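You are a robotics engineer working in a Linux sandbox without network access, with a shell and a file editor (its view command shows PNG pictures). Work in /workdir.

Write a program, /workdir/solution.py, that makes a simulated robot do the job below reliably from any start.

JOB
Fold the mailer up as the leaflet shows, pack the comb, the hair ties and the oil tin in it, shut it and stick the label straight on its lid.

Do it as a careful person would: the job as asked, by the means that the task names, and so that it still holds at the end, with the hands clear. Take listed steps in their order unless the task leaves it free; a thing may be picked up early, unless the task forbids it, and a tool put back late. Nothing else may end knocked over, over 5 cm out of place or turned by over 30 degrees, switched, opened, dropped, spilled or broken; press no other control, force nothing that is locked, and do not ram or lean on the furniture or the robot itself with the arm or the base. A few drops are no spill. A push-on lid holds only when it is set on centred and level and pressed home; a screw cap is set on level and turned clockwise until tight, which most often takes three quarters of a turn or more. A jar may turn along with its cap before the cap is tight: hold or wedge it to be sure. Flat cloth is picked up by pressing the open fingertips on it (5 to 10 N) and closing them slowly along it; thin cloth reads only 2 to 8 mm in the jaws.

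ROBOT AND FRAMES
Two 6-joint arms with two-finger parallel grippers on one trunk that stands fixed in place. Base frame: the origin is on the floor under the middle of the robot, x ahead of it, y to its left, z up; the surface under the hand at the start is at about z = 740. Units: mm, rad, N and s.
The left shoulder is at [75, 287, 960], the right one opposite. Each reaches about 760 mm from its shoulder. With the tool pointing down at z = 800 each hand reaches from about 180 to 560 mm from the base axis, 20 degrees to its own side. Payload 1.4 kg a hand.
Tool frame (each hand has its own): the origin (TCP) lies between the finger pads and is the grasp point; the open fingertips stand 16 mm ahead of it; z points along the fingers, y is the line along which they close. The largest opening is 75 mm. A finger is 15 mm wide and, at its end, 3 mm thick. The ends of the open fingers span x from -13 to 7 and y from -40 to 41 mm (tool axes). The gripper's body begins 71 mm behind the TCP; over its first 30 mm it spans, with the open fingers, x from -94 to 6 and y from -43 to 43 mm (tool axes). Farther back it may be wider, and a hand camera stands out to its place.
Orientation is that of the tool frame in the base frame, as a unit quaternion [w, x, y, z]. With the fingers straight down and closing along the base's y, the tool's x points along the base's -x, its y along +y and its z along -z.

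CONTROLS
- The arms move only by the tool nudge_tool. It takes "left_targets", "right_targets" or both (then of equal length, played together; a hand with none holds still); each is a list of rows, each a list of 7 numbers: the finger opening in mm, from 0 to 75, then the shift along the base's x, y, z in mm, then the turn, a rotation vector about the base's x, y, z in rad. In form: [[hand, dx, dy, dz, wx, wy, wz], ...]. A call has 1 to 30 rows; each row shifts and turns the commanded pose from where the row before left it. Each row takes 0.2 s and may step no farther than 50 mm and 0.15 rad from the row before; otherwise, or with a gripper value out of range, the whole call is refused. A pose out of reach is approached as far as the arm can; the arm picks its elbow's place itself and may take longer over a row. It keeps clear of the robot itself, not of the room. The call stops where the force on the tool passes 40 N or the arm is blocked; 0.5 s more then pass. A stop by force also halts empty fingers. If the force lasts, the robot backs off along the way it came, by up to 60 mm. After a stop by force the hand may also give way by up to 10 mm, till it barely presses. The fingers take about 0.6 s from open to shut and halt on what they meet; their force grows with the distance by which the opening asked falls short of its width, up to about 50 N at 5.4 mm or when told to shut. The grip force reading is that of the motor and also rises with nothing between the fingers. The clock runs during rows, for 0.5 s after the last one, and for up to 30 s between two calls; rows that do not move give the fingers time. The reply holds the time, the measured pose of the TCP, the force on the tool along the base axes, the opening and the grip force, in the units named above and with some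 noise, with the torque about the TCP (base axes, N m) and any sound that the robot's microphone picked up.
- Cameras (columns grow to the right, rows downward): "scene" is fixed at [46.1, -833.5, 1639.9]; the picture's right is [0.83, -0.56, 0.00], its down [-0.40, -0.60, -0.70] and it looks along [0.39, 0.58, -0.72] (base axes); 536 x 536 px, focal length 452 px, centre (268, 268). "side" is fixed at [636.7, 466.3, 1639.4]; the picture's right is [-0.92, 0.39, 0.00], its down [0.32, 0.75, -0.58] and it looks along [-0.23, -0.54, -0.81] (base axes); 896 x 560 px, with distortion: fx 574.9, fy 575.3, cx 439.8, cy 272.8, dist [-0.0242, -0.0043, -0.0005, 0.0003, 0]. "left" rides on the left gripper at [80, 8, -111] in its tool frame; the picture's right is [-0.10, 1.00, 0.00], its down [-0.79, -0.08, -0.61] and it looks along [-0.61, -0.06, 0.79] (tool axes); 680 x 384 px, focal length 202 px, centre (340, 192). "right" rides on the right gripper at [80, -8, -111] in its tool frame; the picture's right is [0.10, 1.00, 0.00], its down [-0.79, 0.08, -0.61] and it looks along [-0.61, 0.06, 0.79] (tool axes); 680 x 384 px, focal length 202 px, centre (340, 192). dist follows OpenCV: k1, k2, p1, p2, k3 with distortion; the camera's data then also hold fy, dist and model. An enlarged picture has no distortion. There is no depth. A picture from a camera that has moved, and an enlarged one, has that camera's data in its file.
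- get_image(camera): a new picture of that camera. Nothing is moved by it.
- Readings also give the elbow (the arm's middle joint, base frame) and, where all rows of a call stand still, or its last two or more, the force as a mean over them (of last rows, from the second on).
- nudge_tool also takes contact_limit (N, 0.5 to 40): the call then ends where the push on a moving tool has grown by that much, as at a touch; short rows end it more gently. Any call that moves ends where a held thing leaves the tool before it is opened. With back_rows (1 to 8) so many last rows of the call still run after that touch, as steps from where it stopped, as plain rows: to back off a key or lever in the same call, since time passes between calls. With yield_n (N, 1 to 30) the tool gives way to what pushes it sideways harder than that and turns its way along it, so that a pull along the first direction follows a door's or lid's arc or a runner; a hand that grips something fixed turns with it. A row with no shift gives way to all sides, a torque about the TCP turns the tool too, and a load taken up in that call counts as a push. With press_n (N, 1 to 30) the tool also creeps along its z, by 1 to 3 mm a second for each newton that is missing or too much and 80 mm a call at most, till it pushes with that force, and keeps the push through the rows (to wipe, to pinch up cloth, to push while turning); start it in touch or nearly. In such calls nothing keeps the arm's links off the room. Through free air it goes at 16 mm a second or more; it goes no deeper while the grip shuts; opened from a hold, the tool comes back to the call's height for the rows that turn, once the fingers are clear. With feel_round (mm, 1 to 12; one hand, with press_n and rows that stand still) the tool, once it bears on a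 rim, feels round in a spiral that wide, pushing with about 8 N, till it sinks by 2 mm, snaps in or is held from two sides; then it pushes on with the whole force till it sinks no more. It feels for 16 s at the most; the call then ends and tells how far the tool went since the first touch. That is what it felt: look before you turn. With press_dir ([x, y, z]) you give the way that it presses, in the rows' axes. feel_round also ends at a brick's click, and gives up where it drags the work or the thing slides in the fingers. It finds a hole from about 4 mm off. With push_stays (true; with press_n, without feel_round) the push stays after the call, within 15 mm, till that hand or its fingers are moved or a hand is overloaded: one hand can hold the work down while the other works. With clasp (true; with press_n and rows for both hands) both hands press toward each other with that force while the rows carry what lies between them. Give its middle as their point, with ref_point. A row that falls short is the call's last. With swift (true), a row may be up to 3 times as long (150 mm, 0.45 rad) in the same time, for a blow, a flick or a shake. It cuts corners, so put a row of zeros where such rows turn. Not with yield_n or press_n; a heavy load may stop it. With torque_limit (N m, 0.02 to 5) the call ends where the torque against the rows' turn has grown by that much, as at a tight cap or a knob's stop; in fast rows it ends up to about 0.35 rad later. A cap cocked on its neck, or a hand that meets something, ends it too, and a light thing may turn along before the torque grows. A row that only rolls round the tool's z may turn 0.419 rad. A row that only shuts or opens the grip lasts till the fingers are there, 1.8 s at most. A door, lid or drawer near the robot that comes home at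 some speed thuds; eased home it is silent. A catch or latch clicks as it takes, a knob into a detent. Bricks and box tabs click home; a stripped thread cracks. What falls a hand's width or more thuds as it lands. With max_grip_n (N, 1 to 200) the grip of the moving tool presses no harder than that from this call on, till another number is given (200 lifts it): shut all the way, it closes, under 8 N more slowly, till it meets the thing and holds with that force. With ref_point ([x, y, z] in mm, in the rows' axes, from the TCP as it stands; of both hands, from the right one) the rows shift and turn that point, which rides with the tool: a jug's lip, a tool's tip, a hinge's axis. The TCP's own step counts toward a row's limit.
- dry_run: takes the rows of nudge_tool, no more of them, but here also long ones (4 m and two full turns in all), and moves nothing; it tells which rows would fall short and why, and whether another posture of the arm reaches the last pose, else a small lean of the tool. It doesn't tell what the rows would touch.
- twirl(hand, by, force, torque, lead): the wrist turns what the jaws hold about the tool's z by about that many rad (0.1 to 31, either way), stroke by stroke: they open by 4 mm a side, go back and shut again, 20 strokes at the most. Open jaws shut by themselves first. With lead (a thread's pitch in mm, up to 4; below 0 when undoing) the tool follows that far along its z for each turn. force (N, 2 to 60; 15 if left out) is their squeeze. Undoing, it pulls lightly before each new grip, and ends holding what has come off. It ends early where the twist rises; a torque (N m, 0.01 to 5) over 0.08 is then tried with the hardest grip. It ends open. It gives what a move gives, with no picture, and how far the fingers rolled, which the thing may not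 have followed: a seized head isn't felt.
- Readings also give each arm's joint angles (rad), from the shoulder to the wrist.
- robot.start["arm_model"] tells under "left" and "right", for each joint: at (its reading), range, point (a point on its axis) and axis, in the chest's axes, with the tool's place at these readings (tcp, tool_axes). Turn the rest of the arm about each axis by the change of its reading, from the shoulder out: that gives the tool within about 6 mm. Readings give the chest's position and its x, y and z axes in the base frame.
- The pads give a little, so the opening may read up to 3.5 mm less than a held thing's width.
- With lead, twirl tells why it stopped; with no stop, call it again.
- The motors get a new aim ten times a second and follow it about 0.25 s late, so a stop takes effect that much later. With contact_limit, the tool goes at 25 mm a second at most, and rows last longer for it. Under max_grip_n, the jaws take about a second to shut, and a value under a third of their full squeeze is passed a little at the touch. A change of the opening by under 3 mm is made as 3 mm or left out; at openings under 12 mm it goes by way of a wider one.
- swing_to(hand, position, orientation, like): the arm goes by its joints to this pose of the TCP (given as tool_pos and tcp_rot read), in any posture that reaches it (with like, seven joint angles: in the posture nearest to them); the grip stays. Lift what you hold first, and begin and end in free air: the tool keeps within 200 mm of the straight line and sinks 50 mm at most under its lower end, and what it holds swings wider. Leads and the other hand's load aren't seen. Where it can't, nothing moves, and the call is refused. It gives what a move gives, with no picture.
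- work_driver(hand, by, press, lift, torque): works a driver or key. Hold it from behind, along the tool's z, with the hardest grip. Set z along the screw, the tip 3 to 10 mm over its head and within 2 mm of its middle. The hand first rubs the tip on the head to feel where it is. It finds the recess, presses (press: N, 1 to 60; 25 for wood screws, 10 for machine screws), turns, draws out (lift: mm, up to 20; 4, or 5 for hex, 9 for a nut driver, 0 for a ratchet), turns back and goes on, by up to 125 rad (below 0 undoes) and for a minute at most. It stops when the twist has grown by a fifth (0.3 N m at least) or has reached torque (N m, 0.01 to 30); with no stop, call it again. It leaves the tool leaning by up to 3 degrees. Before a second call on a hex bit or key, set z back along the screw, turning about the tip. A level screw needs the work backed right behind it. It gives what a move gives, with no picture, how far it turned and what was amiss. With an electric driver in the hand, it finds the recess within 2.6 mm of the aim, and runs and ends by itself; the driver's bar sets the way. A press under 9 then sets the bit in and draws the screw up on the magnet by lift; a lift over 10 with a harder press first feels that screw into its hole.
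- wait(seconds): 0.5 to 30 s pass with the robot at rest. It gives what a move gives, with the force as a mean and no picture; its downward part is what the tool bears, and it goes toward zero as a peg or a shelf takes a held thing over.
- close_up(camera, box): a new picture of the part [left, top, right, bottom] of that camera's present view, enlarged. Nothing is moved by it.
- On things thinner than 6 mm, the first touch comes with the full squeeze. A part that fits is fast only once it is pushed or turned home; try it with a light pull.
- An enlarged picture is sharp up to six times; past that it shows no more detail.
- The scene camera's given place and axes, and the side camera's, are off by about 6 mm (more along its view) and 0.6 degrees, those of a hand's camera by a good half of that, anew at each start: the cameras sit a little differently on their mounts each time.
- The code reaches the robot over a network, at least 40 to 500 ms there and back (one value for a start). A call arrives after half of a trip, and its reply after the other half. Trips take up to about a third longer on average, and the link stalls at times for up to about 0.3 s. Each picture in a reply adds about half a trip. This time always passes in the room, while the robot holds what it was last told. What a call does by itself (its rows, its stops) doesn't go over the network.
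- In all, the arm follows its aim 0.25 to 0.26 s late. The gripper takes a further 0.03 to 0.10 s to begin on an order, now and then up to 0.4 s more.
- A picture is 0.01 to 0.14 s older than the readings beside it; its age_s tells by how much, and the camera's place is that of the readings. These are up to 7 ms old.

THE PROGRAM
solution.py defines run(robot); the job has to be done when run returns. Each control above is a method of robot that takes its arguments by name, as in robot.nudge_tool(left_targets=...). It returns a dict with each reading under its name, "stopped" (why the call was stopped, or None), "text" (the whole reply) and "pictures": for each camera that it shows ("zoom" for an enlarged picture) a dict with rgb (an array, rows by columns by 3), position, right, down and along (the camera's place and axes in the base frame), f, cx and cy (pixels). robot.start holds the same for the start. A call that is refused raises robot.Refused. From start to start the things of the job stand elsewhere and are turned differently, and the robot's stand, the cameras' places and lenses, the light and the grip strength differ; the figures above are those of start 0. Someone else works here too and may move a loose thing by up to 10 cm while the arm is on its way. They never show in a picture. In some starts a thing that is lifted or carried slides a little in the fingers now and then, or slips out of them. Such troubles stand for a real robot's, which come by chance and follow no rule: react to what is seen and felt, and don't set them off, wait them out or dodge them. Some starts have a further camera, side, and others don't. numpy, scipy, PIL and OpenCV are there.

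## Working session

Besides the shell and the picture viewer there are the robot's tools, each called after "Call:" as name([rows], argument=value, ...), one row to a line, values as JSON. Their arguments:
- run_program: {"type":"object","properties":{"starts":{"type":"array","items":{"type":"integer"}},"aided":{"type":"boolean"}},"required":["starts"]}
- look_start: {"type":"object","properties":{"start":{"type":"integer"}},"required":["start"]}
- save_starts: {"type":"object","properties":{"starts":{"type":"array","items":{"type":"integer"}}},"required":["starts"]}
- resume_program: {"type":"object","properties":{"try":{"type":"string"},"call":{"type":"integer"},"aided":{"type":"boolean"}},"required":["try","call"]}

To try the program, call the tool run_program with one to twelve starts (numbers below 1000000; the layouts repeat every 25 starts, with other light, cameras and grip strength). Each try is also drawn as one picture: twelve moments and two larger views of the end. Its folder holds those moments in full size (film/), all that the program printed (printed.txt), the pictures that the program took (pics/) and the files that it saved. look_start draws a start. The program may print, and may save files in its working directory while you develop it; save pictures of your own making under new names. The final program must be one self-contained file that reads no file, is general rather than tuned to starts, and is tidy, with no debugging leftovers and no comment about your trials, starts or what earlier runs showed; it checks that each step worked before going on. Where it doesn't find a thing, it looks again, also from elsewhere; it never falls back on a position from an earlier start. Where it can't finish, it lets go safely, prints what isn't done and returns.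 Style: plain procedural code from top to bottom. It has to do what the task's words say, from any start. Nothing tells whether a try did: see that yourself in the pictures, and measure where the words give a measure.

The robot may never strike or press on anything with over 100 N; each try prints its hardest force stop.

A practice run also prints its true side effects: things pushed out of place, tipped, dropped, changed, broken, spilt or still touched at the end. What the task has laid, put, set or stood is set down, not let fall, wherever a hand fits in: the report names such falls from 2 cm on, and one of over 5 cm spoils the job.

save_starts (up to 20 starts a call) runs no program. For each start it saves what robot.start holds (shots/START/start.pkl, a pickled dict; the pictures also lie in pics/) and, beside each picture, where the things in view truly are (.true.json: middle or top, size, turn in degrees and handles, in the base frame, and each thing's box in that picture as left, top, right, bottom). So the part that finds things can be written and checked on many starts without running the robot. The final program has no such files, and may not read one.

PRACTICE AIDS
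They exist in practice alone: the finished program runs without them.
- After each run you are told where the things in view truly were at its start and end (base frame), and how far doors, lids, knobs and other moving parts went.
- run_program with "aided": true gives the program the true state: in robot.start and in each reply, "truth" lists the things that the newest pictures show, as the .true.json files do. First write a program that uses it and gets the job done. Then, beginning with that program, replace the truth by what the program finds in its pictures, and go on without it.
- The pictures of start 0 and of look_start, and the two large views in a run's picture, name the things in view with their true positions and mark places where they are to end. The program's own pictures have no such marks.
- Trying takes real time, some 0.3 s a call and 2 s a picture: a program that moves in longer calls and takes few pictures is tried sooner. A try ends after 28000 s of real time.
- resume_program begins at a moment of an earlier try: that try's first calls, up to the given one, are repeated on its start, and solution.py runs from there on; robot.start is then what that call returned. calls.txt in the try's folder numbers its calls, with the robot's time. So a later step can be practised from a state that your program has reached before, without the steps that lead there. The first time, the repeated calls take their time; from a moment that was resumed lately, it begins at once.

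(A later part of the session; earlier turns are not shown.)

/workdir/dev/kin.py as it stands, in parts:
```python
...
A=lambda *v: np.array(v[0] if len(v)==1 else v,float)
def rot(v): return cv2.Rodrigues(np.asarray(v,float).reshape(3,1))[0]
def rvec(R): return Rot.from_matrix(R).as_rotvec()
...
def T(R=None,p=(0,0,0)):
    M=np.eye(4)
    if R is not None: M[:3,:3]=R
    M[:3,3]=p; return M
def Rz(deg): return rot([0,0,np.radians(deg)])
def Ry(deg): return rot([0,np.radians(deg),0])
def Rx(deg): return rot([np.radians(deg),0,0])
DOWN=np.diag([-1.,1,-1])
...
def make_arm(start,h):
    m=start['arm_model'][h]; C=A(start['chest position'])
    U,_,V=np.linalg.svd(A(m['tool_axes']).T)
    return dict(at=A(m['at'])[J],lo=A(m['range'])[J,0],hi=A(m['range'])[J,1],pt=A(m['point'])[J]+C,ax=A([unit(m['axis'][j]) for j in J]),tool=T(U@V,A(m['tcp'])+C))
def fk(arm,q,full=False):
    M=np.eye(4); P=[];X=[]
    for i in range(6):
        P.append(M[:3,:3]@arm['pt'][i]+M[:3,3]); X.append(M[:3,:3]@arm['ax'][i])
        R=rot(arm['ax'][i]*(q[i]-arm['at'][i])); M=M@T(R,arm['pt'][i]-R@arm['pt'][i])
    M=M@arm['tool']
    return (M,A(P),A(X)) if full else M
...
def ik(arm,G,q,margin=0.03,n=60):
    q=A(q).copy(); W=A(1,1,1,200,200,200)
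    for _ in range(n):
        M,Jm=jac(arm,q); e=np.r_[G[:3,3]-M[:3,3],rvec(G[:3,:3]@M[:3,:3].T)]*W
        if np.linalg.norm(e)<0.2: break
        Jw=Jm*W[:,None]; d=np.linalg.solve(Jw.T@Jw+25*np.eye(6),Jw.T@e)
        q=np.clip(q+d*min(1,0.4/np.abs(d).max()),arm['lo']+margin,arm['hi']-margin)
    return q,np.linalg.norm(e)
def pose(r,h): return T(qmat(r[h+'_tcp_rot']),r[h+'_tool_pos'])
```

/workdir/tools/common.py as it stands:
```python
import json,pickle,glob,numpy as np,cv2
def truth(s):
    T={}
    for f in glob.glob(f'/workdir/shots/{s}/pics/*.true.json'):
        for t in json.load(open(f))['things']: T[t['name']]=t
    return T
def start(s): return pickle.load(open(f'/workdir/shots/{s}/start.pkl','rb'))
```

View /workdir/view/a.png

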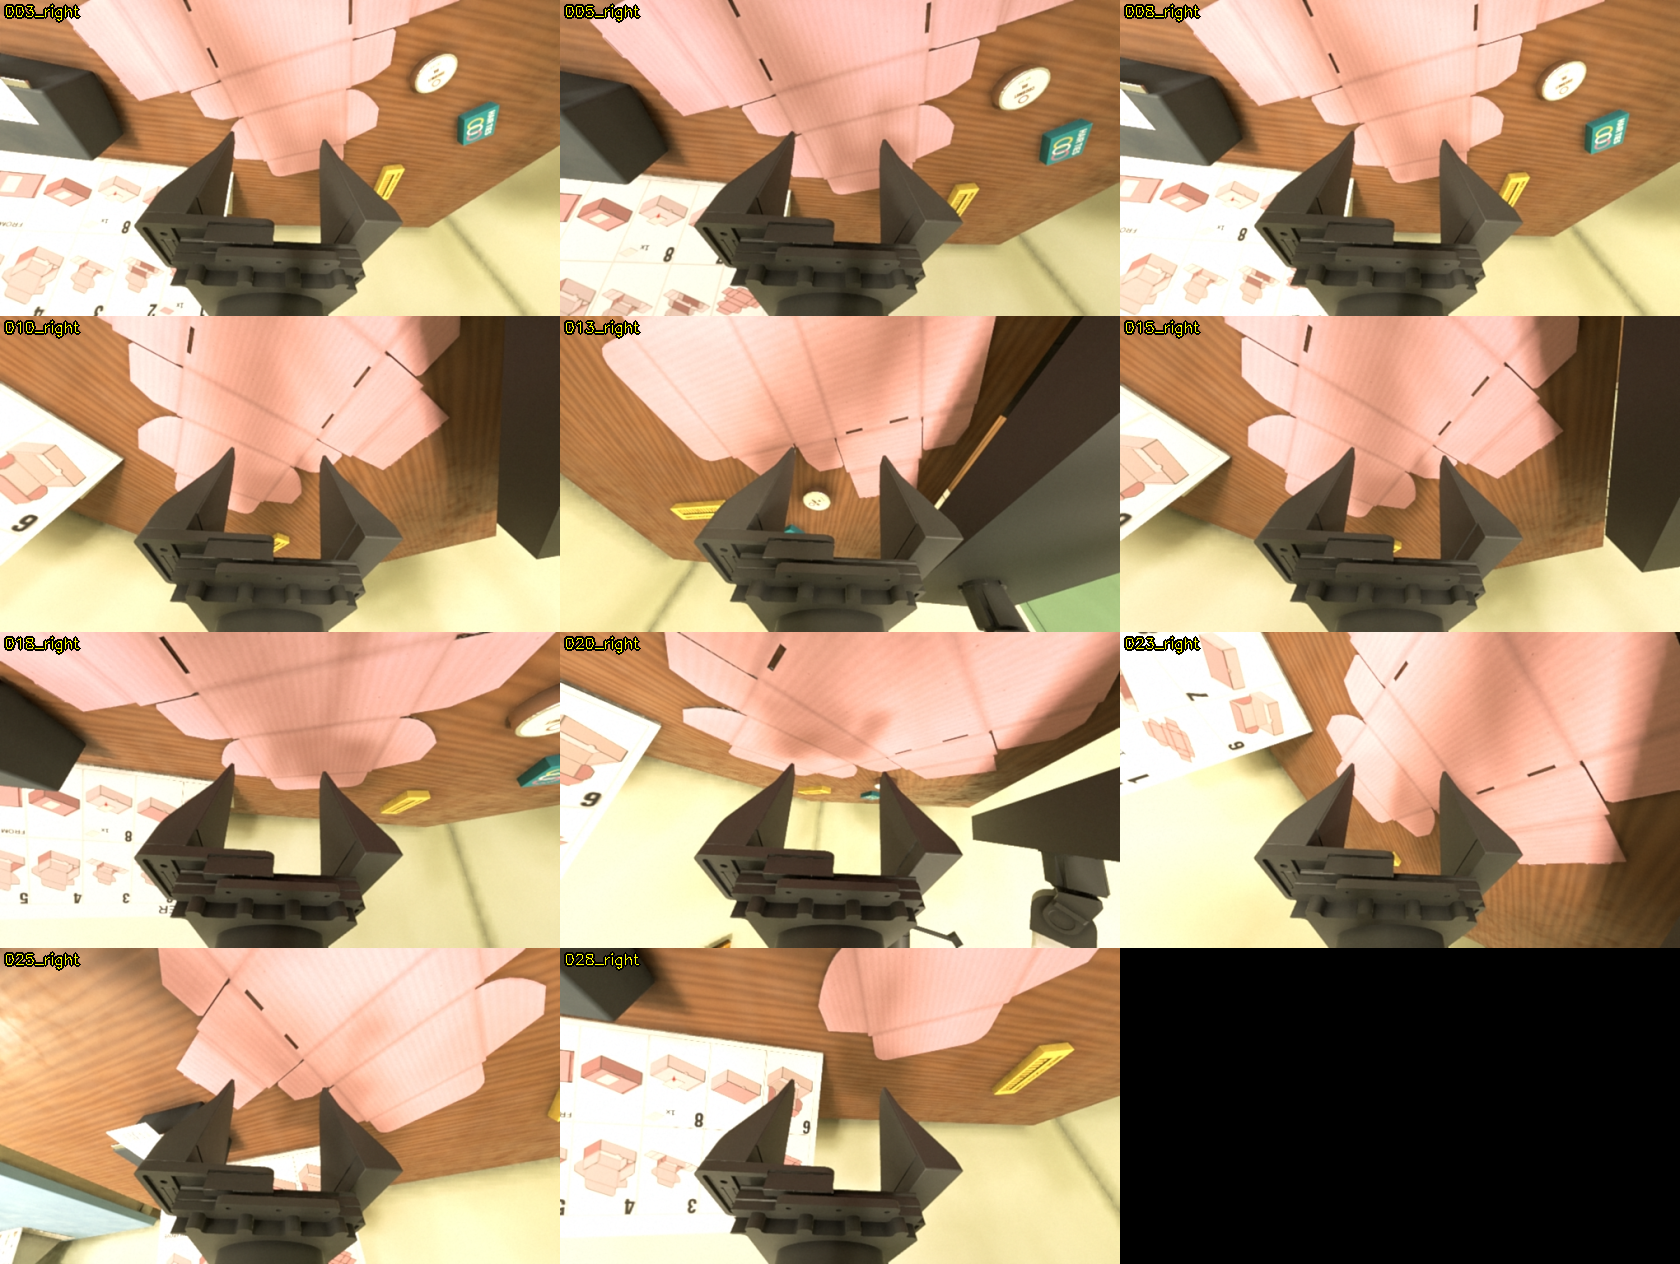

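```bash
cd /workdir; python3 - <<'E'
import sys; sys.path[:0]=['tools','dev']
from common import *
from kin import *
np.set_printoptions(suppress=True,linewidth=200,precision=1)
S=start(22); log=pickle.load(open('runs/006_start22/log.pkl','rb'))
for h in('left',):
    arm=make_arm(S,h); last=None
    for tag,r,c in log:
        if last is not None and np.allclose(last,c[h]) and not tag.endswith(h): continue
        last=c[h]; q=A(r[h+'_joint angles'])[J]
        qc,e=ik(arm,c[h],q,0.0); M=fk(arm,q); P=pose(r,h)
        print(tag[:3],r['clock'],'qc',np.degrees(qc),'dq',np.degrees(q-qc),'ik',round(e,1),'fkerr',np.round(np.linalg.norm(M[:3,3]-P[:3,3]),1),'F',r[h+'_ft_force'])
E
```

```text
go 1.9 qc [-22.9   7.9  96.2  75.9  90.  -22.9] dq [ 0.6 -1.1  1.3 -1.1  0.6  2.5] ik 0.1 fkerr 0.4 F [-2.4, -0.8, -2.0]
go 43.6 qc [38.  55.2 41.8 83.  90.  38. ] dq [-0.2 -1.7  2.2 -3.  -0.6 -1.4] ik 0.0 fkerr 0.3 F [-2.7, 1.3, -0.3]Traceback (most recent call last):
  File "<stdin>", line 10, in <module>
KeyError: 'left_joint angles'
```

```bash
cd /workdir; python3 - <<'E'
import sys; sys.path[:0]=['tools','dev']
from common import *
from kin import *
np.set_printoptions(suppress=True,linewidth=200,precision=1)
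S=start(22); log=pickle.load(open('runs/006_start22/log.pkl','rb'))
print([ (t,list(r.keys())) for t,r,c in log if t!='go'][:1])
for h in('left',):
    arm=make_arm(S,h); last=None
    for tag,r,c in log:
        if last is not None and np.allclose(last,c[h]): continue
        last=c[h]; q=A(r[h+'_joint angles'])[J]
        qc,e=ik(arm,c[h],q,0.0); M=fk(arm,q); P=pose(r,h)
        print(r['clock'],'qc',np.degrees(qc),'dq',np.degrees(q-qc),round(e,1),np.round(np.linalg.norm(M[:3,3]-P[:3,3]),1),'F',r[h+'_ft_force'])
E
```

```text
[('pic_right', ['stopped', 'truth', 'pictures'])]
1.9 qc [-22.9   7.9  96.2  75.9  90.  -22.9] dq [ 0.6 -1.1  1.3 -1.1  0.6  2.5] 0.1 0.4 F [-2.4, -0.8, -2.0]
43.6 qc [38.  55.2 41.8 83.  90.  38. ] dq [-0.2 -1.7  2.2 -3.  -0.6 -1.4] 0.0 0.3 F [-2.7, 1.3, -0.3]
45.0 qc [38.  54.8 53.9 71.3 90.  38. ] dq [-0.  -0.9 -0.8  2.  -0.5 -0.5] 0.1 0.5 F [0.5, 0.2, 0.8]
46.5 qc [38.  55.1 41.9 82.9 90.  38. ] dq [-0.  -1.2  2.  -2.  -0.5 -0.6] 0.1 0.5 F [-3.5, 2.8, -0.7]
48.9 qc [48.4 53.3 54.4 72.3 90.   3.4] dq [-0.2  0.5 -0.9  1.1 -0.5  2.2] 0.1 0.5 F [1.9, -2.2, 1.5]
51.3 qc [ 56.3  54.2  52.8  73.   90.  -33.7] dq [-0.3 -0.4  0.2  0.1 -0.5  2.2] 0.1 0.6 F [-0.4, -0.9, 0.4]
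53.8 qc [48.4 53.3 54.5 72.2 90.   3.4] dq [ 0.3  0.5 -0.3  0.2 -0.3 -1.4] 0.0 0.2 F [2.5, -2.4, -0.5]
56.4 qc [ 43.6  36.8  92.1  28.4 110.2  39.5] dq [ 0.3  1.7 -0.6  2.1 -1.7 -2. ] 0.0 0.3 F [2.0, -2.1, 1.0]
59.2 qc [ 39.2  18.  130.4  -6.5  76.8 -16.2] dq [ 0.5  1.7 -1.2  1.5  2.2  2.5] 0.0 0.4 F [2.3, -1.5, -0.7]
61.8 qc [ 57.7  44.5  75.4  58.8 120.   -2.6] dq [-0.3 -1.2  1.1 -3.6 -2.1 -1.5] 0.0 0.3 F [-2.0, 2.7, -0.1]
65.6 qc [26.4 32.4 90.5 57.1 90.  56.4] dq [ 0.4  1.9 -1.1  1.2  1.5 -1.7] 0.0 0.4 F [2.3, -1.2, -0.5]
67.8 qc [29.3 54.7 47.  60.8 99.6 27.8] dq [-0.2 -1.7  1.9 -1.5 -0.7  2.6] 0.1 0.6 F [-4.6, 2.9, -2.0]
69.6 qc [38.  55.2 41.8 83.  90.  38. ] dq [-0.1 -1.3  1.5 -2.2  1.4 -1.2] 0.2 0.5 F [-4.4, 4.6, -0.4]
70.6 qc [38.  55.3 40.9 83.8 90.  38. ] dq [ 0.1 -1.   1.  -0.7  0.6 -0.3] 0.0 0.4 F [-4.5, 4.0, -1.1]
71.5 qc [38.  55.5 39.8 84.7 90.  38. ] dq [ 0.1 -1.2  1.4 -0.8  0.6 -0.3] 0.1 0.4 F [-4.7, 3.2, -1.4]
72.4 qc [38.  55.8 38.6 85.6 90.  38. ] dq [ 0.1 -1.   0.5 -0.5  0.6 -0.3] 0.0 0.7 F [-3.3, 3.8, -1.0]
73.3 qc [38.  56.1 37.4 86.5 90.  38. ] dq [ 0.1 -0.9  0.4 -0.3  0.6 -0.3] 0.0 0.3 F [-5.1, 3.9, -2.3]
74.2 qc [37.7 55.1 39.2 85.7 90.  37.7] dq [ 0.2  0.1 -1.6  0.6  0.6 -0. ] 0.1 0.7 F [1.4, 0.3, 0.0]
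75.1 qc [37.4 54.2 40.8 84.9 90.  37.4] dq [ 0.4  0.9 -0.8  1.   0.6  0.3] 0.0 0.5 F [2.1, -2.4, 1.2]
76.0 qc [37.2 53.4 42.4 84.2 90.  37.1] dq [ 0.5  1.7 -1.1  1.1  0.6  0.6] 0.1 0.4 F [4.0, -2.9, 0.4]
76.8 qc [36.9 52.6 44.  83.5 90.  36.9] dq [ 0.4  2.2 -1.2  1.   0.6  0.8] 0.2 0.4 F [5.1, -3.6, 1.4]
80.2 qc [-22.9   7.9  96.2  76.   90.  -22.9] dq [ 0.7  0.3  1.8 -1.3  0.9  2.9] 0.0 0.2 F [-0.3, 0.0, -1.8]
```

```bash
cd /workdir; cat > dev/vis0.py <<'E'
HALF=[(0,297),(63,297),(76,292),(82,283),(83.2,275),(83.2,239),(88,239),(88,231),(144,212),(144,174),(134,157),(119,139),(105,130),(88,126),(88,124),(96,124),(96,122),(127,120),(150.5,106),(150.5,67),(146,62),(146,60.5),(165,60.5),(165,58),(234.5,53),(234.5,-53),(165,-58),(165,-60.5),(146,-60.5),(146,-62),(150.5,-67),(150.5,-106),(127,-120),(96,-122),(96,-124),(10,-124),(7,-117),(0,-114)]
OUT=A(HALF+[(-x,y) for x,y in HALF[-2:0:-1]])
def cam_T(p): return T(A([p['right'],p['down'],p['along']]).T,p['position'])
def proj(p,C,P):
    d=(P-C[:3,3])@C[:3,:3]; z=np.maximum(d[...,2],1e-3)
    return np.stack([p['cx']+p['f']*d[...,0]/z,p['cy']+p['f']*d[...,1]/z],-1),d[...,2]
def samp(img,uv):
    return cv2.remap(img,(uv[...,0]-0.5).astype('f4'),(uv[...,1]-0.5).astype('f4'),cv2.INTER_LINEAR,borderMode=cv2.BORDER_REPLICATE)
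def outline_pts(step=4):
    P=[];N=[]
    for a,b in zip(OUT,np.roll(OUT,-1,0)):
        L=np.linalg.norm(b-a)
        if L<9: continue
        t=(b-a)/L
        for s in np.arange(2.5,L-2,step): P.append(a+t*s); N.append([-t[1],t[0]])
    return np.c_[P,np.full(len(P),3.)],np.c_[N,np.zeros(len(N))]
def fit_cam(p,C,ranges=(25,12,6,3,3)):
    """camera pose in the mailer frame"""
    rgb=p['rgb'].astype('f4'); H,W=rgb.shape[:2]
    P,N=outline_pts()
    for rg in ranges:
        uv,z=proj(p,C,P); uv2,_=proj(p,C,P+N*0.5)
        tv,_=proj(p,C,P+np.cross([0,0,1],N)*0.5); t=tv-uv; t/=np.linalg.norm(t,axis=1)[:,None]+1e-9
        n=np.c_[t[:,1],-t[:,0]]; n*=np.sign(((uv2-uv)*n).sum(1))[:,None]
        s=np.arange(-rg-3,rg+3.1,0.5)
        prof=samp(rgb,uv[:,None]+n[:,None]*s[None,:,None])
        B=prof[...,2]; g=B[:,:-4]-B[:,4:]; sc=s[2:-2]
        ins=np.roll(prof,3,1)[:,2:-2]; outs=np.roll(prof,-5,1)[:,2:-2]
        good=(ins[...,0]>ins[...,1]*1.08)&(ins[...,2]>0.55*ins[...,0])&(outs[...,2]<0.6*outs[...,0])
        g=np.where(good,g,0); k=g.argmax(1); i=np.arange(len(k))
        ok=(z>20)&(uv[:,0]>3)&(uv[:,0]<W-3)&(uv[:,1]>3)&(uv[:,1]<H-3)&(g[i,k]>15)&(k>2)&(k<len(sc)-3)
        G=B[:,:-4]-B[:,4:]; kk=np.clip(k,2,len(sc)-3); w=np.maximum(np.stack([G[i,kk+j] for j in(-2,-1,0,1,2)],1)-0.5*G[i,kk][:,None],0)
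        off=sc[kk]+(w*A(-1,-.5,0,.5,1)).sum(1)/(w.sum(1)+1e-6)
        tgt=uv+n*off[:,None]
        from scipy.optimize import least_squares
        def res(x):
            return ((proj(p,C@T(rot(x[3:]/200),x[:3]),P[ok])[0]-tgt[ok])*n[ok]).sum(1)
        r=least_squares(res,np.zeros(6),loss='cauchy',f_scale=max(0.5,rg/6)); C=C@T(rot(r.x[3:]/200),r.x[:3])
    return C,ok.sum(),np.median(np.abs(r.fun)),P[ok],r.fun
E
cat > /tmp/a.py <<'E'
import sys; sys.path[:0]=['tools','dev']
from common import *
exec(open('dev/kin.py').read()+open('dev/vis0.py').read())
np.set_printoptions(suppress=True,linewidth=200,precision=1)
S=start(22); log=pickle.load(open('runs/006_start22/log.pkl','rb'))
Mb=T(Rz(-68.4),(313.3,-3.6,740)); ims=[]; data=[]
for i,(tag,r,c) in enumerate(log):
    if not tag.startswith('pic'): continue
    h=tag[4:]; p=r['pictures'][h]; rr=log[i-1][1]
    C0=cam_T(p); C,n,e,_,_=fit_cam(p,np.linalg.inv(Mb)@C0); C=Mb@C
    Tt=pose(rr,h); X=np.linalg.inv(Tt)@C0
    Ttrue=C@np.linalg.inv(X)
    print(h,n,round(e,2),'dcam',C[:3,3]-C0[:3,3],'dtcp',Ttrue[:3,3]-Tt[:3,3],'drot',np.degrees(rvec(C[:3,:3]@C0[:3,:3].T)),'X',X[:3,3])
    data.append((h,rr,C0,C))
    im=p['rgb'][:,:,::-1].copy()
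    for CC,col in((C0,(255,0,0)),(C,(0,160,0))):
        uv,z=proj(p,np.linalg.inv(Mb)@CC,outline_pts(2)[0])
        for u in uv[z>20]:
            if abs(u).max()<3000: cv2.circle(im,(int(u[0]),int(u[1])),1,col,-1)
    ims.append(im)
pickle.dump(data,open('/tmp/data.pkl','wb'))
cv2.imwrite('view/a.png',np.vstack([np.hstack(ims[i:i+2]) for i in(0,6,14)]))
E
python3 /tmp/a.py
```

```text
right 225 0.25 dcam [-4.2  3.8 -9.4] dtcp [ 0.8  9.7 -4.5] drot [ 2.  -2.9  1.5] X [  80.5   -9.5 -112.8]
right 216 0.28 dcam [-4.3  3.6 -9.1] dtcp [ 0.7  9.  -4.9] drot [ 1.8 -2.8  1.5] X [  78.1   -6.4 -108.7]
right 230 0.24 dcam [ -4.3   3.9 -10.1] dtcp [ 0.9  9.9 -5.2] drot [ 1.9 -2.9  1.5] X [  82.4   -9.4 -114.1]
right 195 0.24 dcam [ -5.    6.9 -10.9] dtcp [-1.6 11.7 -6.4] drot [ 2.1 -2.4  1. ] X [  79.    -9.8 -110.6]
right 150 0.23 dcam [ -9.9   9.5 -11.1] dtcp [-6.7 13.9 -7.9] drot [ 2.3 -2.3  0.8] X [  79.9  -10.5 -111.5]
right 185 0.27 dcam [ -6.5   7.7 -11.4] dtcp [-3.6 13.1 -6.8] drot [ 2.1 -2.4  1.5] X [  80.4   -6.1 -111.2]
right 199 0.25 dcam [-3.3  1.9 -3.2] dtcp [-1.4  7.9  1.6] drot [ 1.5 -2.2  2.1] X [  77.6   -4.1 -108.9]
right 232 0.17 dcam [-5.   8.   1.4] dtcp [-5.2  9.9  7.2] drot [ 1.1 -3.4  1.2] X [  78.8  -10.3 -110.2]
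right 176 0.2 dcam [ -6.2   7.  -10. ] dtcp [-4.6 12.1 -5.8] drot [ 2.1 -1.5  1.1] X [  82.    -9.6 -113.9]
right 208 0.26 dcam [-5.6  0.  -7.5] dtcp [ 1.9  4.8 -4. ] drot [ 1.3 -3.3  1.7] X [  79.9   -5.1 -112.3]
right 109 0.11 dcam [-2.8  0.7 -3.9] dtcp [0.8 4.7 2.3] drot [ 1.3 -3.   1.1] X [  79.8  -10.3 -110.2]
left 242 0.27 dcam [-2.1 -7.5 -0. ] dtcp [-1.7 -2.1 -0.2] drot [0.8 0.  2.6] X [  82.9    7.  -112.9]
left 235 0.32 dcam [-3.1 -6.8  1. ] dtcp [-3.4 -1.2  0.6] drot [1.1 0.3 2.6] X [  78.3    6.3 -107.9]
left 245 0.29 dcam [-2.2 -7.3  0.1] dtcp [-2.  -1.7 -0.1] drot [0.9 0.1 2.6] X [  82.2    8.7 -112.7]
left 216 0.26 dcam [-7.3 -0.8 -0.9] dtcp [-3.8  4.2 -1.8] drot [ 1.1 -0.3  3. ] X [  79.9    9.6 -109.7]
left 168 0.21 dcam [-6.1  5.7 -1.1] dtcp [-1.5  7.8 -2.8] drot [ 1.2 -0.4  2.8] X [  80.2    9.9 -109.9]
left 188 0.24 dcam [-8.2 -0.4 -1.1] dtcp [-5.1  3.5 -1.8] drot [ 1.  -0.3  2.3] X [  80.7    6.4 -110.5]
left 202 0.18 dcam [-4.7 -5.2 -2.6] dtcp [-4.9 -0.9 -3.4] drot [0.1 0.4 2. ] X [  78.2    4.8 -108.1]
left 186 0.1 dcam [-9.1  2.6 -2.3] dtcp [-5.6  5.4 -4.7] drot [0.5 1.2 2.2] X [  79.7   10.3 -109.7]
left 204 0.13 dcam [-6.2  1.9 -6.2] dtcp [-2.2  4.8 -4.3] drot [-0.3 -1.   2.3] X [  84.9    8.8 -115.4]
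left 215 0.27 dcam [ 0.8 -5.5  0.5] dtcp [-1.  -1.8  0.6] drot [0.6 0.2 2.1] X [  80.4    5.3 -111.2]
left 123 0.19 dcam [ -0.9 -12.1   2.1] dtcp [-1.9 -4.4  0.2] drot [0.7 1.  3.4] X [  80.8   10.1 -110.7]
```

View /workdir/view/a.png

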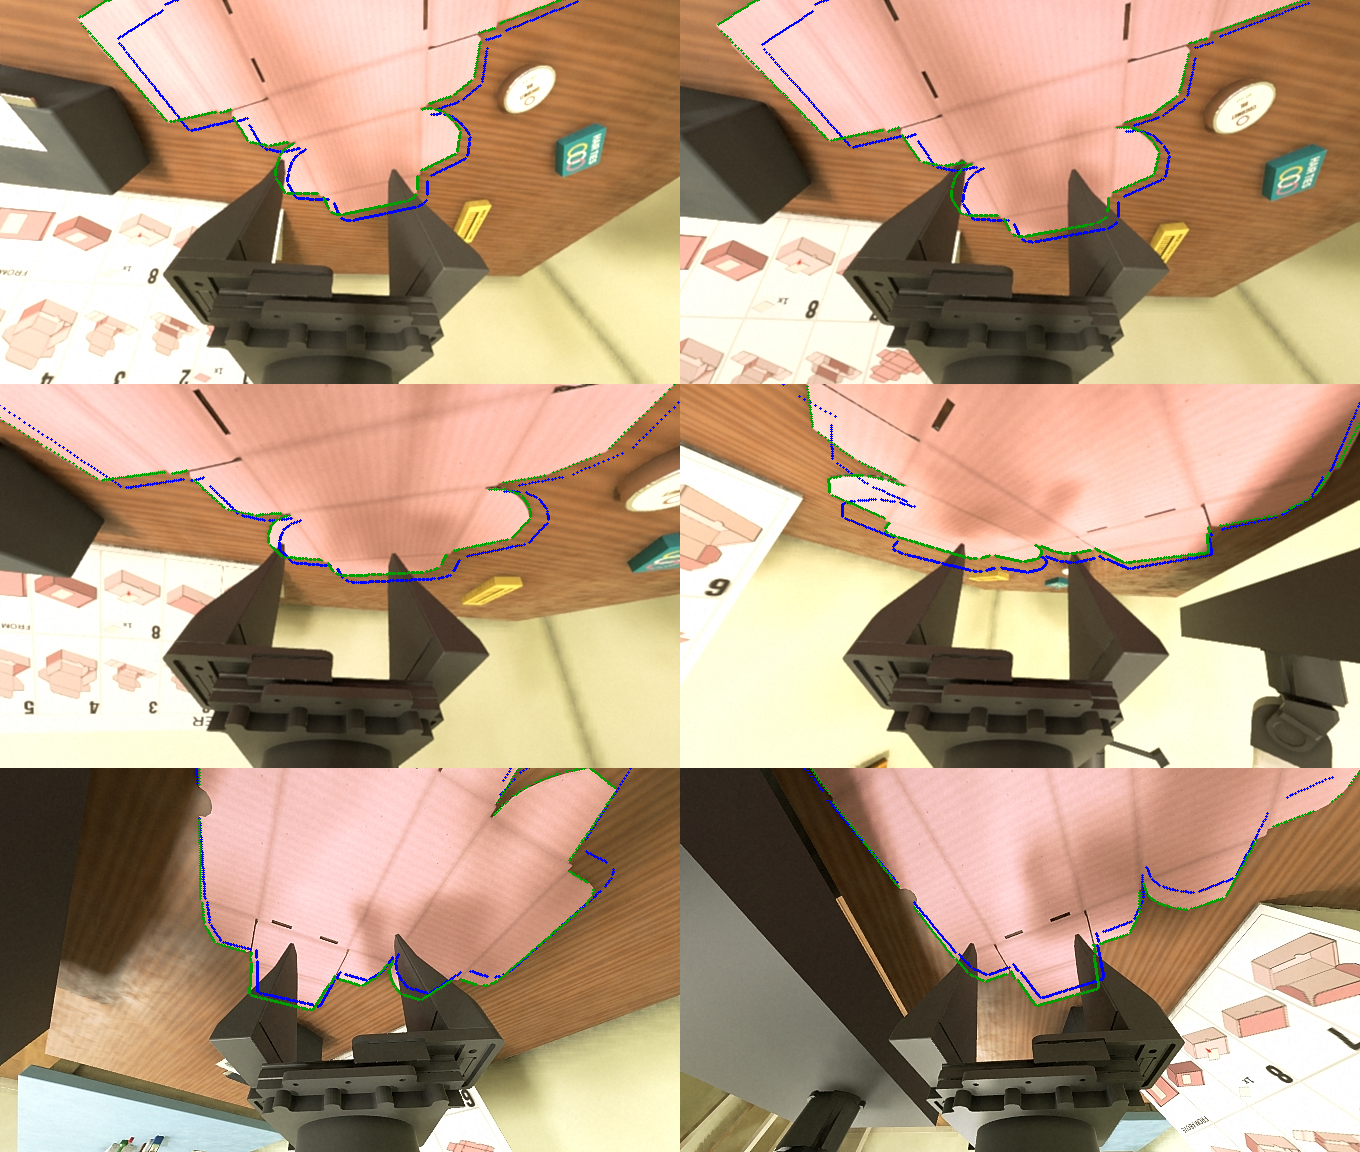

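```bash
cd /workdir; cat > dev/e2.py <<'E'
def run(robot):
    np.set_printoptions(suppress=True,linewidth=200,precision=1)
    f=open('out.txt','w')
    for h in ('right',):
        arm=make_arm(robot.start,h); st={'cmd':pose(robot.start,h)}
        def goq(qs,tag):
            rows=[]
            for q in qs:
                G=fk(arm,q); c=st['cmd']; rows.append([75,*(G[:3,3]-c[:3,3]),*rvec(G[:3,:3]@c[:3,:3].T)]); st['cmd']=G
            r=robot.nudge_tool(**{h+'_targets':rows}); st['q']=qs[-1]; show(r,tag)
        def show(r,tag): print(tag,r['clock'],np.degrees(A(r[h+'_joint angles'])[J]-st['q']),r[h+'_ft_force'],file=f)
        def line(q,n): return [st['q']+(q-st['q'])*(i+1)/n for i in range(n)]
        st['q']=arm['at'].copy()
        q0,_=ik(arm,T(Ry(-15)@DOWN,(380,-100,900)),arm['at'])
        goq(line(q0,8),'to'); 
        d=np.radians([8,8,8,-8,8,8])
        for n in (3,12):
            for sg in(1,0):
                goq(line(q0+sg*d,n),f'n{n} {sg}')
                for k in range(2): show(robot.wait(seconds=0.5),'  w')
                show(robot.wait(seconds=3),'  w3')
        for k in range(10): goq(line(q0+d*(k+1)/12,1)+[q0+d*(k+1)/12]*2,'step+%.1f'%(8*(k+1)/12))
        for k in range(10): goq(line(q0+d*(9-k)/12,1)+[q0+d*(9-k)/12]*2,'step-%.1f'%(8*(9-k)/12))
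    f.close()
E
cat dev/kin.py dev/e2.py > solution.py
```

```text
(no output)
```

Call:
run_program(starts=[22])

```text
start 22: the program ran to its end; ended at 62 s after 37 calls; force stops 0; side effects: none; picture: runs/007_start22/film.png
truly, at the start (base frame, mm): mailer middle [313.0, -4.0, 741.0], turned -68.0 degrees; comb middle [619.0, 320.0, 748.0], turned 14.0 degrees; mailer inside top [317.0, -2.0, 743.0], turned -68.0 degrees; hair ties middle [435.0, 397.0, 748.0], turned 43.0 degrees; oil tin middle [360.0, 240.0, 749.0], turned -49.0 degrees; label middle [412.0, -304.0, 815.0], turned -96.0 degrees; mailer front wall middle [228.0, -37.0, 741.0], turned to 0.0 degrees (shut 90.0, open 0.0); mailer left inner wall middle [239.0, 184.0, 741.0], turned to 0.0 degrees (shut 90.0, open 0.0); mailer left back ear middle [352.0, 142.0, 741.0], turned to 0.0 degrees (shut 90.0, open 0.0); mailer left wall top middle [252.0, 152.0, 741.0], turned to 0.0 degrees (shut 90.0, open 0.0); mailer right front ear middle [274.0, -149.0, 741.0], turned to -0.0 degrees (shut 90.0, open 0.0); mailer left outer wall middle [265.0, 118.0, 741.0], turned to -0.0 degrees (shut 90.0, open 0.0); mailer left front ear middle [185.0, 76.0, 741.0], turned to -0.0 degrees (shut 90.0, open 0.0); mailer right outer wall middle [362.0, -125.0, 741.0], turned to -0.0 degrees (shut 90.0, open 0.0); mailer left lid wing middle [442.0, 167.0, 741.0], turned to 0.0 degrees (shut 90.0, open 0.0); mailer back wall middle [399.0, 30.0, 741.0], turned to -0.0 degrees (shut 90.0, open 0.0)
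truly, at the end (base frame, mm): mailer middle [313.0, -4.0, 741.0], turned -68.0 degrees; comb middle [619.0, 320.0, 748.0], turned 14.0 degrees; mailer inside top [317.0, -2.0, 743.0], turned -68.0 degrees; hair ties middle [435.0, 397.0, 748.0], turned 43.0 degrees; oil tin middle [360.0, 240.0, 749.0], turned -49.0 degrees; label middle [412.0, -304.0, 815.0], turned -96.0 degrees; mailer right outer wall middle [362.0, -125.0, 741.0], turned to -0.0 degrees (shut 90.0, open 0.0); mailer right wall top middle [375.0, -159.0, 741.0], turned to 0.0 degrees (shut 90.0, open 0.0); mailer right back ear middle [442.0, -83.0, 741.0], turned to 0.0 degrees (shut 90.0, open 0.0); mailer right inner wall middle [388.0, -191.0, 741.0], turned to 0.0 degrees (shut 90.0, open 0.0); mailer right front ear middle [274.0, -149.0, 741.0], turned to -0.0 degrees (shut 90.0, open 0.0); mailer back wall middle [399.0, 30.0, 741.0], turned to -0.0 degrees (shut 90.0, open 0.0); mailer front wall middle [228.0, -37.0, 741.0], turned to 0.0 degrees (shut 90.0, open 0.0); mailer right lid wing middle [523.0, -40.0, 741.0], turned to 0.0 degrees (shut 90.0, open 0.0); mailer left inner wall middle [239.0, 184.0, 741.0], turned to 0.0 degrees (shut 90.0, open 0.0); mailer left back ear middle [352.0, 142.0, 741.0], turned to 0.0 degrees (shut 90.0, open 0.0)
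truly, parts that move: mailer front wall turns from 90 (shut) to 0 (open) degrees: 0 at the start, 0 to 0 on the way, 0 at the end; mailer left inner wall turns from 90 (shut) to 0 (open) degrees: 0 at the start, 0 to 0 on the way, 0 at the end; mailer left back ear turns from 90 (shut) to 0 (open) degrees: 0 at the start, 0 to 0 on the way, 0 at the end; mailer left wall top turns from 90 (shut) to 0 (open) degrees: 0 at the start, 0 to 0 on the way, 0 at the end; mailer right front ear turns from 90 (shut) to 0 (open) degrees: -0 at the start, -0 to -0 on the way, -0 at the end; mailer left outer wall turns from 90 (shut) to 0 (open) degrees: -0 at the start, -0 to -0 on the way, -0 at the end; mailer left front ear turns from 90 (shut) to 0 (open) degrees: -0 at the start, -0 to -0 on the way, -0 at the end; mailer right outer wall turns from 90 (shut) to 0 (open) degrees: -0 at the start, -0 to -0 on the way, -0 at the end
```

```bash
cd /workdir; d=$(ls -d runs/* | tail -1); cat $d/out.txt
```

```text
to 2.2 [ 0.1 -0.2 -1.2  2.  -0.9  0.9] [1.6, 0.3, 0.4]
n3 1 3.5 [-0.4 -1.1 -0.5  1.6 -1.6 -1.4] [-0.4, 0.2, 0.0]
  w 4.7 [-0.2 -1.  -0.4  0.5 -0.6 -0.5] [-0.8, -1.0, 1.6]
  w 5.9 [-0.2 -1.  -0.4  0.4 -0.6 -0.5] [0.4, -0.7, 0.9]
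  w3 9.6 [-0.2 -1.  -0.3  0.4 -0.6 -0.5] [-0.1, -0.5, 1.3]
n3 0 10.9 [ 0.   0.8  0.8 -1.8  1.3  1.2] [0.0, -0.3, -0.6]
  w 12.1 [-0.   0.8  0.7 -0.4  0.4  0.4] [-0.3, -0.2, -0.5]
  w 13.3 [-0.   0.8  0.6 -0.4  0.4  0.4] [0.0, 0.4, -1.3]
  w3 17.1 [-0.   0.8  0.6 -0.4  0.4  0.3] [-0.7, 0.0, -1.1]
n12 1 20.1 [-0.6 -1.3 -0.4  0.8 -1.  -0.7] [0.3, -0.3, 1.7]
  w 21.3 [-0.4 -1.2 -0.4  0.5 -0.7 -0.5] [0.2, -0.1, 0.8]
  w 22.6 [-0.4 -1.2 -0.4  0.5 -0.7 -0.5] [0.6, -1.4, 0.2]
  w3 26.2 [-0.2 -1.1 -0.4  0.5 -0.7 -0.5] [0.1, -0.4, 1.2]
n12 0 29.3 [ 0.2  1.2  1.5 -1.3  0.7  0.6] [-0.4, -0.2, -2.0]
  w 30.5 [ 0.2  1.1  1.4 -0.9  0.3  0.3] [-1.3, -0.4, -0.4]
  w 31.8 [ 0.1  1.1  1.4 -0.9  0.3  0.3] [-1.0, 0.2, -1.8]
  w3 35.4 [ 0.1  1.1  1.3 -0.9  0.3  0.3] [-0.2, -0.3, -1.7]
step+0.7 36.8 [-0.2  0.4  0.6 -0.2 -0.2 -0.3] [0.1, 1.4, -0.7]
step+1.3 38.0 [-0.5 -0.3 -0.   0.5 -0.6 -0.6] [-0.1, 0.6, 0.1]
step+2.0 39.3 [-0.5 -0.9 -0.4  0.5 -0.6 -0.5] [0.8, 0.5, 1.4]
step+2.7 40.6 [-0.4 -1.  -0.6  0.6 -0.6 -0.6] [0.0, -0.9, 0.8]
step+3.3 41.9 [-0.4 -1.2 -0.4  0.6 -0.7 -0.4] [0.0, -0.9, 0.9]
step+4.0 43.3 [-0.3 -1.1 -0.4  0.4 -0.5 -0.7] [-0.4, 1.2, 1.4]
step+4.7 44.6 [-0.5 -1.3 -0.5  0.5 -0.9 -0.7] [0.9, 0.6, 1.9]
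step+5.3 45.9 [-0.5 -1.  -0.8  1.  -0.8 -0.5] [0.8, 0.0, 2.1]
step+6.0 47.2 [-0.5 -1.  -0.7  0.6 -0.8 -0.8] [0.5, 0.6, 0.2]
step+6.7 48.7 [-0.3 -1.2 -0.5  0.7 -0.7 -0.5] [0.2, -0.6, 1.4]
step-6.0 50.0 [ 0.  -0.5  0.1  0.  -0.1  0.1] [-0.5, -0.7, 0.0]
step-5.3 51.3 [ 0.2  0.2  0.7 -0.6  0.5  0.5] [-0.5, -0.5, -0.7]
step-4.7 52.6 [ 0.3  0.8  1.3 -0.9  0.6  0.5] [-0.1, 0.5, -0.9]
step-4.0 53.9 [ 0.3  1.2  1.3 -0.7  0.5  0.8] [-1.5, -0.9, -2.7]
step-3.3 55.2 [ 0.1  1.1  1.1 -0.7  0.4  0.5] [0.6, 0.5, -1.8]
step-2.7 56.5 [ 0.4  1.6  0.7 -0.3  0.6  0.5] [-0.3, -0.3, -1.7]
step-2.0 57.8 [ 0.3  1.3  1.  -0.6  0.6  0.5] [-0.2, 0.3, -1.2]
step-1.3 59.1 [ 0.1  1.1  1.2 -0.8  0.3  0.3] [0.1, -0.5, -1.4]
step-0.7 60.4 [ 0.3  1.2  1.2 -1.   0.6  0.4] [0.1, 1.0, -0.7]
step-0.0 61.7 [ 0.3  1.4  1.  -0.7  0.6  0.4] [-0.2, 0.1, -1.5]
```

```bash
cd /workdir
cat > dev/mot.py <<'E'
HANDS=('left','right')
BAND=np.radians([0.3,1.1,0.8,0.6,0.55,0.5]); BIAS=np.radians([0.05,0,-0.3,0.05,0.05,0.05])
ARM={}; S={}
def setup(robot):
    S.update(robot=robot,r=robot.start,log=[],n=0)
    for h in HANDS:
        a=make_arm(robot.start,h); ARM[h]=a
        a.update(cmd=pose(robot.start,h),q=a['at'].copy(),qd=a['at'].copy(),lead=np.zeros(6),w=75.,cal=np.zeros(NCAL))
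        p=robot.start['pictures'][h]; a['cam']=np.linalg.inv(pose(robot.start,h))@cam_T(p)
NCAL=18
def true_fk(h,q):
    return fk(ARM[h],q)
def true_ik(h,G,q):
    a=ARM[h]
    for _ in range(2):
        q,e=ik(a,G@np.linalg.inv(true_fk(h,q))@fk(a,q),q,0.04)
    return q,e
def here(h): return true_fk(h,ARM[h]['q'])
def aim(h): return true_fk(h,ARM[h]['qd'])
def take(r):
    S['r']=r
    for h in HANDS: ARM[h]['q']=A(r[h+'_joint angles'])[J]
    if r['stopped']: say('STOPPED',r['stopped'])
def say(*a):
    with open('out.txt','a') as f: print('%.0f'%S['r']['clock'],*[np.round(x,1) if isinstance(x,(np.ndarray,float)) else x for x in a],file=f)
def mix(Ma,Mb,t):
    return T(rot(rvec(Mb[:3,:3]@Ma[:3,:3].T)*t)@Ma[:3,:3],Ma[:3,3]+(Mb[:3,3]-Ma[:3,3])*t)
def gap(Ma,Mb): return np.linalg.norm(Ma[:3,3]-Mb[:3,3]),np.linalg.norm(rvec(Mb[:3,:3]@Ma[:3,:3].T))
def play(qs,rest=2,**kw):
    """qs: hand -> list of joint vectors"""
    n=max(len(v) for v in qs.values()); rows={h:[] for h in qs}
    for i in range(n+rest):
        steps={}
        for h,v in qs.items():
            a=ARM[h]; q=v[min(i,len(v)-1)]
            a['lead']=np.clip(a['lead']+8*(q-a['qd']),-BAND,BAND); a['qd']=q
            G=fk(a,q+a['lead']+BIAS); c=a['cmd']; a['cmd']=G
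            steps[h]=np.r_[G[:3,3]-c[:3,3],rvec(G[:3,:3]@c[:3,:3].T)]
        k=int(max(max(np.linalg.norm(s[:3])/49,np.linalg.norm(s[3:])/0.147) for s in steps.values()))+1
        for h,s in steps.items(): rows[h]+=[[float(ARM[h]['w']),*map(float,s/k)]]*k
    for i in range(0,len(rows[h]),30):
        take(S['robot'].nudge_tool(**{h+'_targets':v[i:i+30] for h,v in rows.items()},**kw))
def move(speed=30,rest=2,**paths):
    paths={h:[aim(h)]+(p if isinstance(p,list) else [p]) for h,p in paths.items()}
    qs={h:[] for h in paths}; m=max(len(p) for p in paths.values())
    for p in paths.values(): p+=[p[-1]]*(m-len(p))
    for i in range(m-1):
        n=int(max(max(gap(p[i],p[i+1])[0]/speed,gap(p[i],p[i+1])[1]/min(0.12,speed*0.006)) for p in paths.values()))+1
        for h,p in paths.items():
            for k in range(n):
                q,e=true_ik(h,mix(p[i],p[i+1],(k+1)/n),qs[h][-1] if qs[h] else ARM[h]['qd']); qs[h].append(q)
            if e>2: say('IK short',h,e,p[i+1][:3,3],np.degrees(q))
    play(qs,rest)
def grip(rest=3,**w):
    for h,v in w.items(): ARM[h]['w']=v
    play({h:[ARM[h]['qd']] for h in w},rest)
def shot(cam,box=None,tag=''):
    r=S['robot'].close_up(camera=cam,box=[int(v) for v in box]) if box is not None else S['robot'].get_image(camera=cam)
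    p=r['pictures']['zoom' if box is not None else cam]
    S['log'].append(dict(cam=cam,tag=tag,p=p,r={k:v for k,v in S['r'].items() if k.startswith(('left_','right_','clock'))},truth=r.get('truth'),lead={h:ARM[h]['lead'].copy() for h in HANDS}))
    return p
def dump(): pickle.dump(S['log'],open('log.pkl','wb'))
np.set_printoptions(suppress=True,linewidth=200,precision=1)
E
cat > dev/e3.py <<'E'
def run(robot):
    setup(robot)
    park={'left':T(DOWN,(300,420,980)),'right':T(DOWN,(260,-420,980))}
    move(left=park['left'])
    for h,s in(('right',-1),('left',1)):
        for R,p in [(DOWN,(400,0,900)),(DOWN,(400,0,820)),(DOWN,(400,0,900)),(Rz(-45*s)@DOWN,(350,-30*s,860)),(Rz(-90*s)@DOWN,(330,-60*s,860)),(Rz(-130*s)@DOWN,(400,-60*s,840)),(Rz(-45*s)@DOWN,(350,-30*s,860)),
                    (Ry(-30)@DOWN,(420,0,830)),(Rz(-60*s)@Ry(-40)@DOWN,(350,30*s,820)),(Rx(-40*s)@DOWN,(350,0,830)),(Rz(-60*s)@Rx(30*s)@DOWN,(350,0,860)),(Rz(30*s)@DOWN,(380,100*s,860)),(Rz(60*s)@DOWN,(330,130*s,860)),(Rz(-20*s)@Ry(-20)@DOWN,(480,70*s,880)),(Rz(-90*s)@DOWN,(330,180*s,860)),(Rz(-90*s)@Ry(-40)@DOWN,(400,160*s,840))]:
            G=T(R,p); move(rest=5,**{h:G}); M=here(h)
            say(h,M[:3,3]-G[:3,3],np.degrees(ARM[h]['q']-ARM[h]['qd'])); shot(h,tag='cal')
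        move(**{h:park[h]})
    move(left=T(Rz(-90)@Ry(-45)@DOWN,(350,130,1000)),right=T(DOWN,(350,-100,960)),rest=4)
    for w in (75,0):
        grip(right=w)
        shot('left',(230,20,480,260),'g')
    move(right=T(Rz(90)@DOWN,(350,-60,960)),rest=4)
    for w in (0,75):
        grip(right=w)
        shot('left',(230,20,480,260),'g')
    shot('right',(250,130,430,260),'g')
    dump()
E
cat dev/kin.py dev/vis0.py dev/mot.py dev/e3.py > solution.py
```

```text
(no output)
```

Call:
run_program(starts=[22])

```text
start 22: the program ran to its end; ended at 151 s after 78 calls; force stops 0; side effects: none; picture: runs/008_start22/film.png
truly, at the start (base frame, mm): mailer middle [313.0, -4.0, 741.0], turned -68.0 degrees; comb middle [619.0, 320.0, 748.0], turned 14.0 degrees; mailer inside top [317.0, -2.0, 743.0], turned -68.0 degrees; hair ties middle [435.0, 397.0, 748.0], turned 43.0 degrees; oil tin middle [360.0, 240.0, 749.0], turned -49.0 degrees; label middle [412.0, -304.0, 815.0], turned -96.0 degrees; mailer front wall middle [228.0, -37.0, 741.0], turned to 0.0 degrees (shut 90.0, open 0.0); mailer left inner wall middle [239.0, 184.0, 741.0], turned to 0.0 degrees (shut 90.0, open 0.0); mailer left back ear middle [352.0, 142.0, 741.0], turned to 0.0 degrees (shut 90.0, open 0.0); mailer left wall top middle [252.0, 152.0, 741.0], turned to 0.0 degrees (shut 90.0, open 0.0); mailer right front ear middle [274.0, -149.0, 741.0], turned to -0.0 degrees (shut 90.0, open 0.0); mailer left outer wall middle [265.0, 118.0, 741.0], turned to -0.0 degrees (shut 90.0, open 0.0); mailer left front ear middle [185.0, 76.0, 741.0], turned to -0.0 degrees (shut 90.0, open 0.0); mailer right outer wall middle [362.0, -125.0, 741.0], turned to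 -0.0 degrees (shut 90.0, open 0.0); mailer left lid wing middle [442.0, 167.0, 741.0], turned to 0.0 degrees (shut 90.0, open 0.0); mailer back wall middle [399.0, 30.0, 741.0], turned to -0.0 degrees (shut 90.0, open 0.0)
truly, at the end (base frame, mm): mailer middle [313.0, -4.0, 741.0], turned -68.0 degrees; comb middle [619.0, 320.0, 748.0], turned 14.0 degrees; mailer inside top [317.0, -2.0, 743.0], turned -68.0 degrees; hair ties middle [435.0, 397.0, 748.0], turned 43.0 degrees; oil tin middle [360.0, 240.0, 749.0], turned -49.0 degrees; label middle [412.0, -304.0, 815.0], turned -96.0 degrees; mailer right outer wall middle [362.0, -125.0, 741.0], turned to -0.0 degrees (shut 90.0, open 0.0); mailer back wall middle [399.0, 30.0, 741.0], turned to -0.0 degrees (shut 90.0, open 0.0); mailer right back ear middle [442.0, -83.0, 741.0], turned to 0.0 degrees (shut 90.0, open 0.0); mailer right wall top middle [375.0, -159.0, 741.0], turned to 0.0 degrees (shut 90.0, open 0.0); mailer front wall middle [228.0, -37.0, 741.0], turned to 0.0 degrees (shut 90.0, open 0.0); mailer right front ear middle [274.0, -149.0, 741.0], turned to -0.0 degrees (shut 90.0, open 0.0); mailer left back ear middle [352.0, 142.0, 741.0], turned to 0.0 degrees (shut 90.0, open 0.0); mailer right inner wall middle [388.0, -191.0, 741.0], turned to 0.0 degrees (shut 90.0, open 0.0); mailer left outer wall middle [265.0, 118.0, 741.0], turned to -0.0 degrees (shut 90.0, open 0.0); mailer left wall top middle [252.0, 152.0, 741.0], turned to 0.0 degrees (shut 90.0, open 0.0)
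truly, parts that move: mailer front wall turns from 90 (shut) to 0 (open) degrees: 0 at the start, 0 to 0 on the way, 0 at the end; mailer left inner wall turns from 90 (shut) to 0 (open) degrees: 0 at the start, 0 to 0 on the way, 0 at the end; mailer left back ear turns from 90 (shut) to 0 (open) degrees: 0 at the start, 0 to 0 on the way, 0 at the end; mailer left wall top turns from 90 (shut) to 0 (open) degrees: 0 at the start, 0 to 0 on the way, 0 at the end; mailer right front ear turns from 90 (shut) to 0 (open) degrees: -0 at the start, -0 to -0 on the way, -0 at the end; mailer left outer wall turns from 90 (shut) to 0 (open) degrees: -0 at the start, -0 to -0 on the way, -0 at the end; mailer left front ear turns from 90 (shut) to 0 (open) degrees: -0 at the start, -0 to -0 on the way, -0 at the end; mailer right outer wall turns from 90 (shut) to 0 (open) degrees: -0 at the start, -0 to -0 on the way, -0 at the end
```

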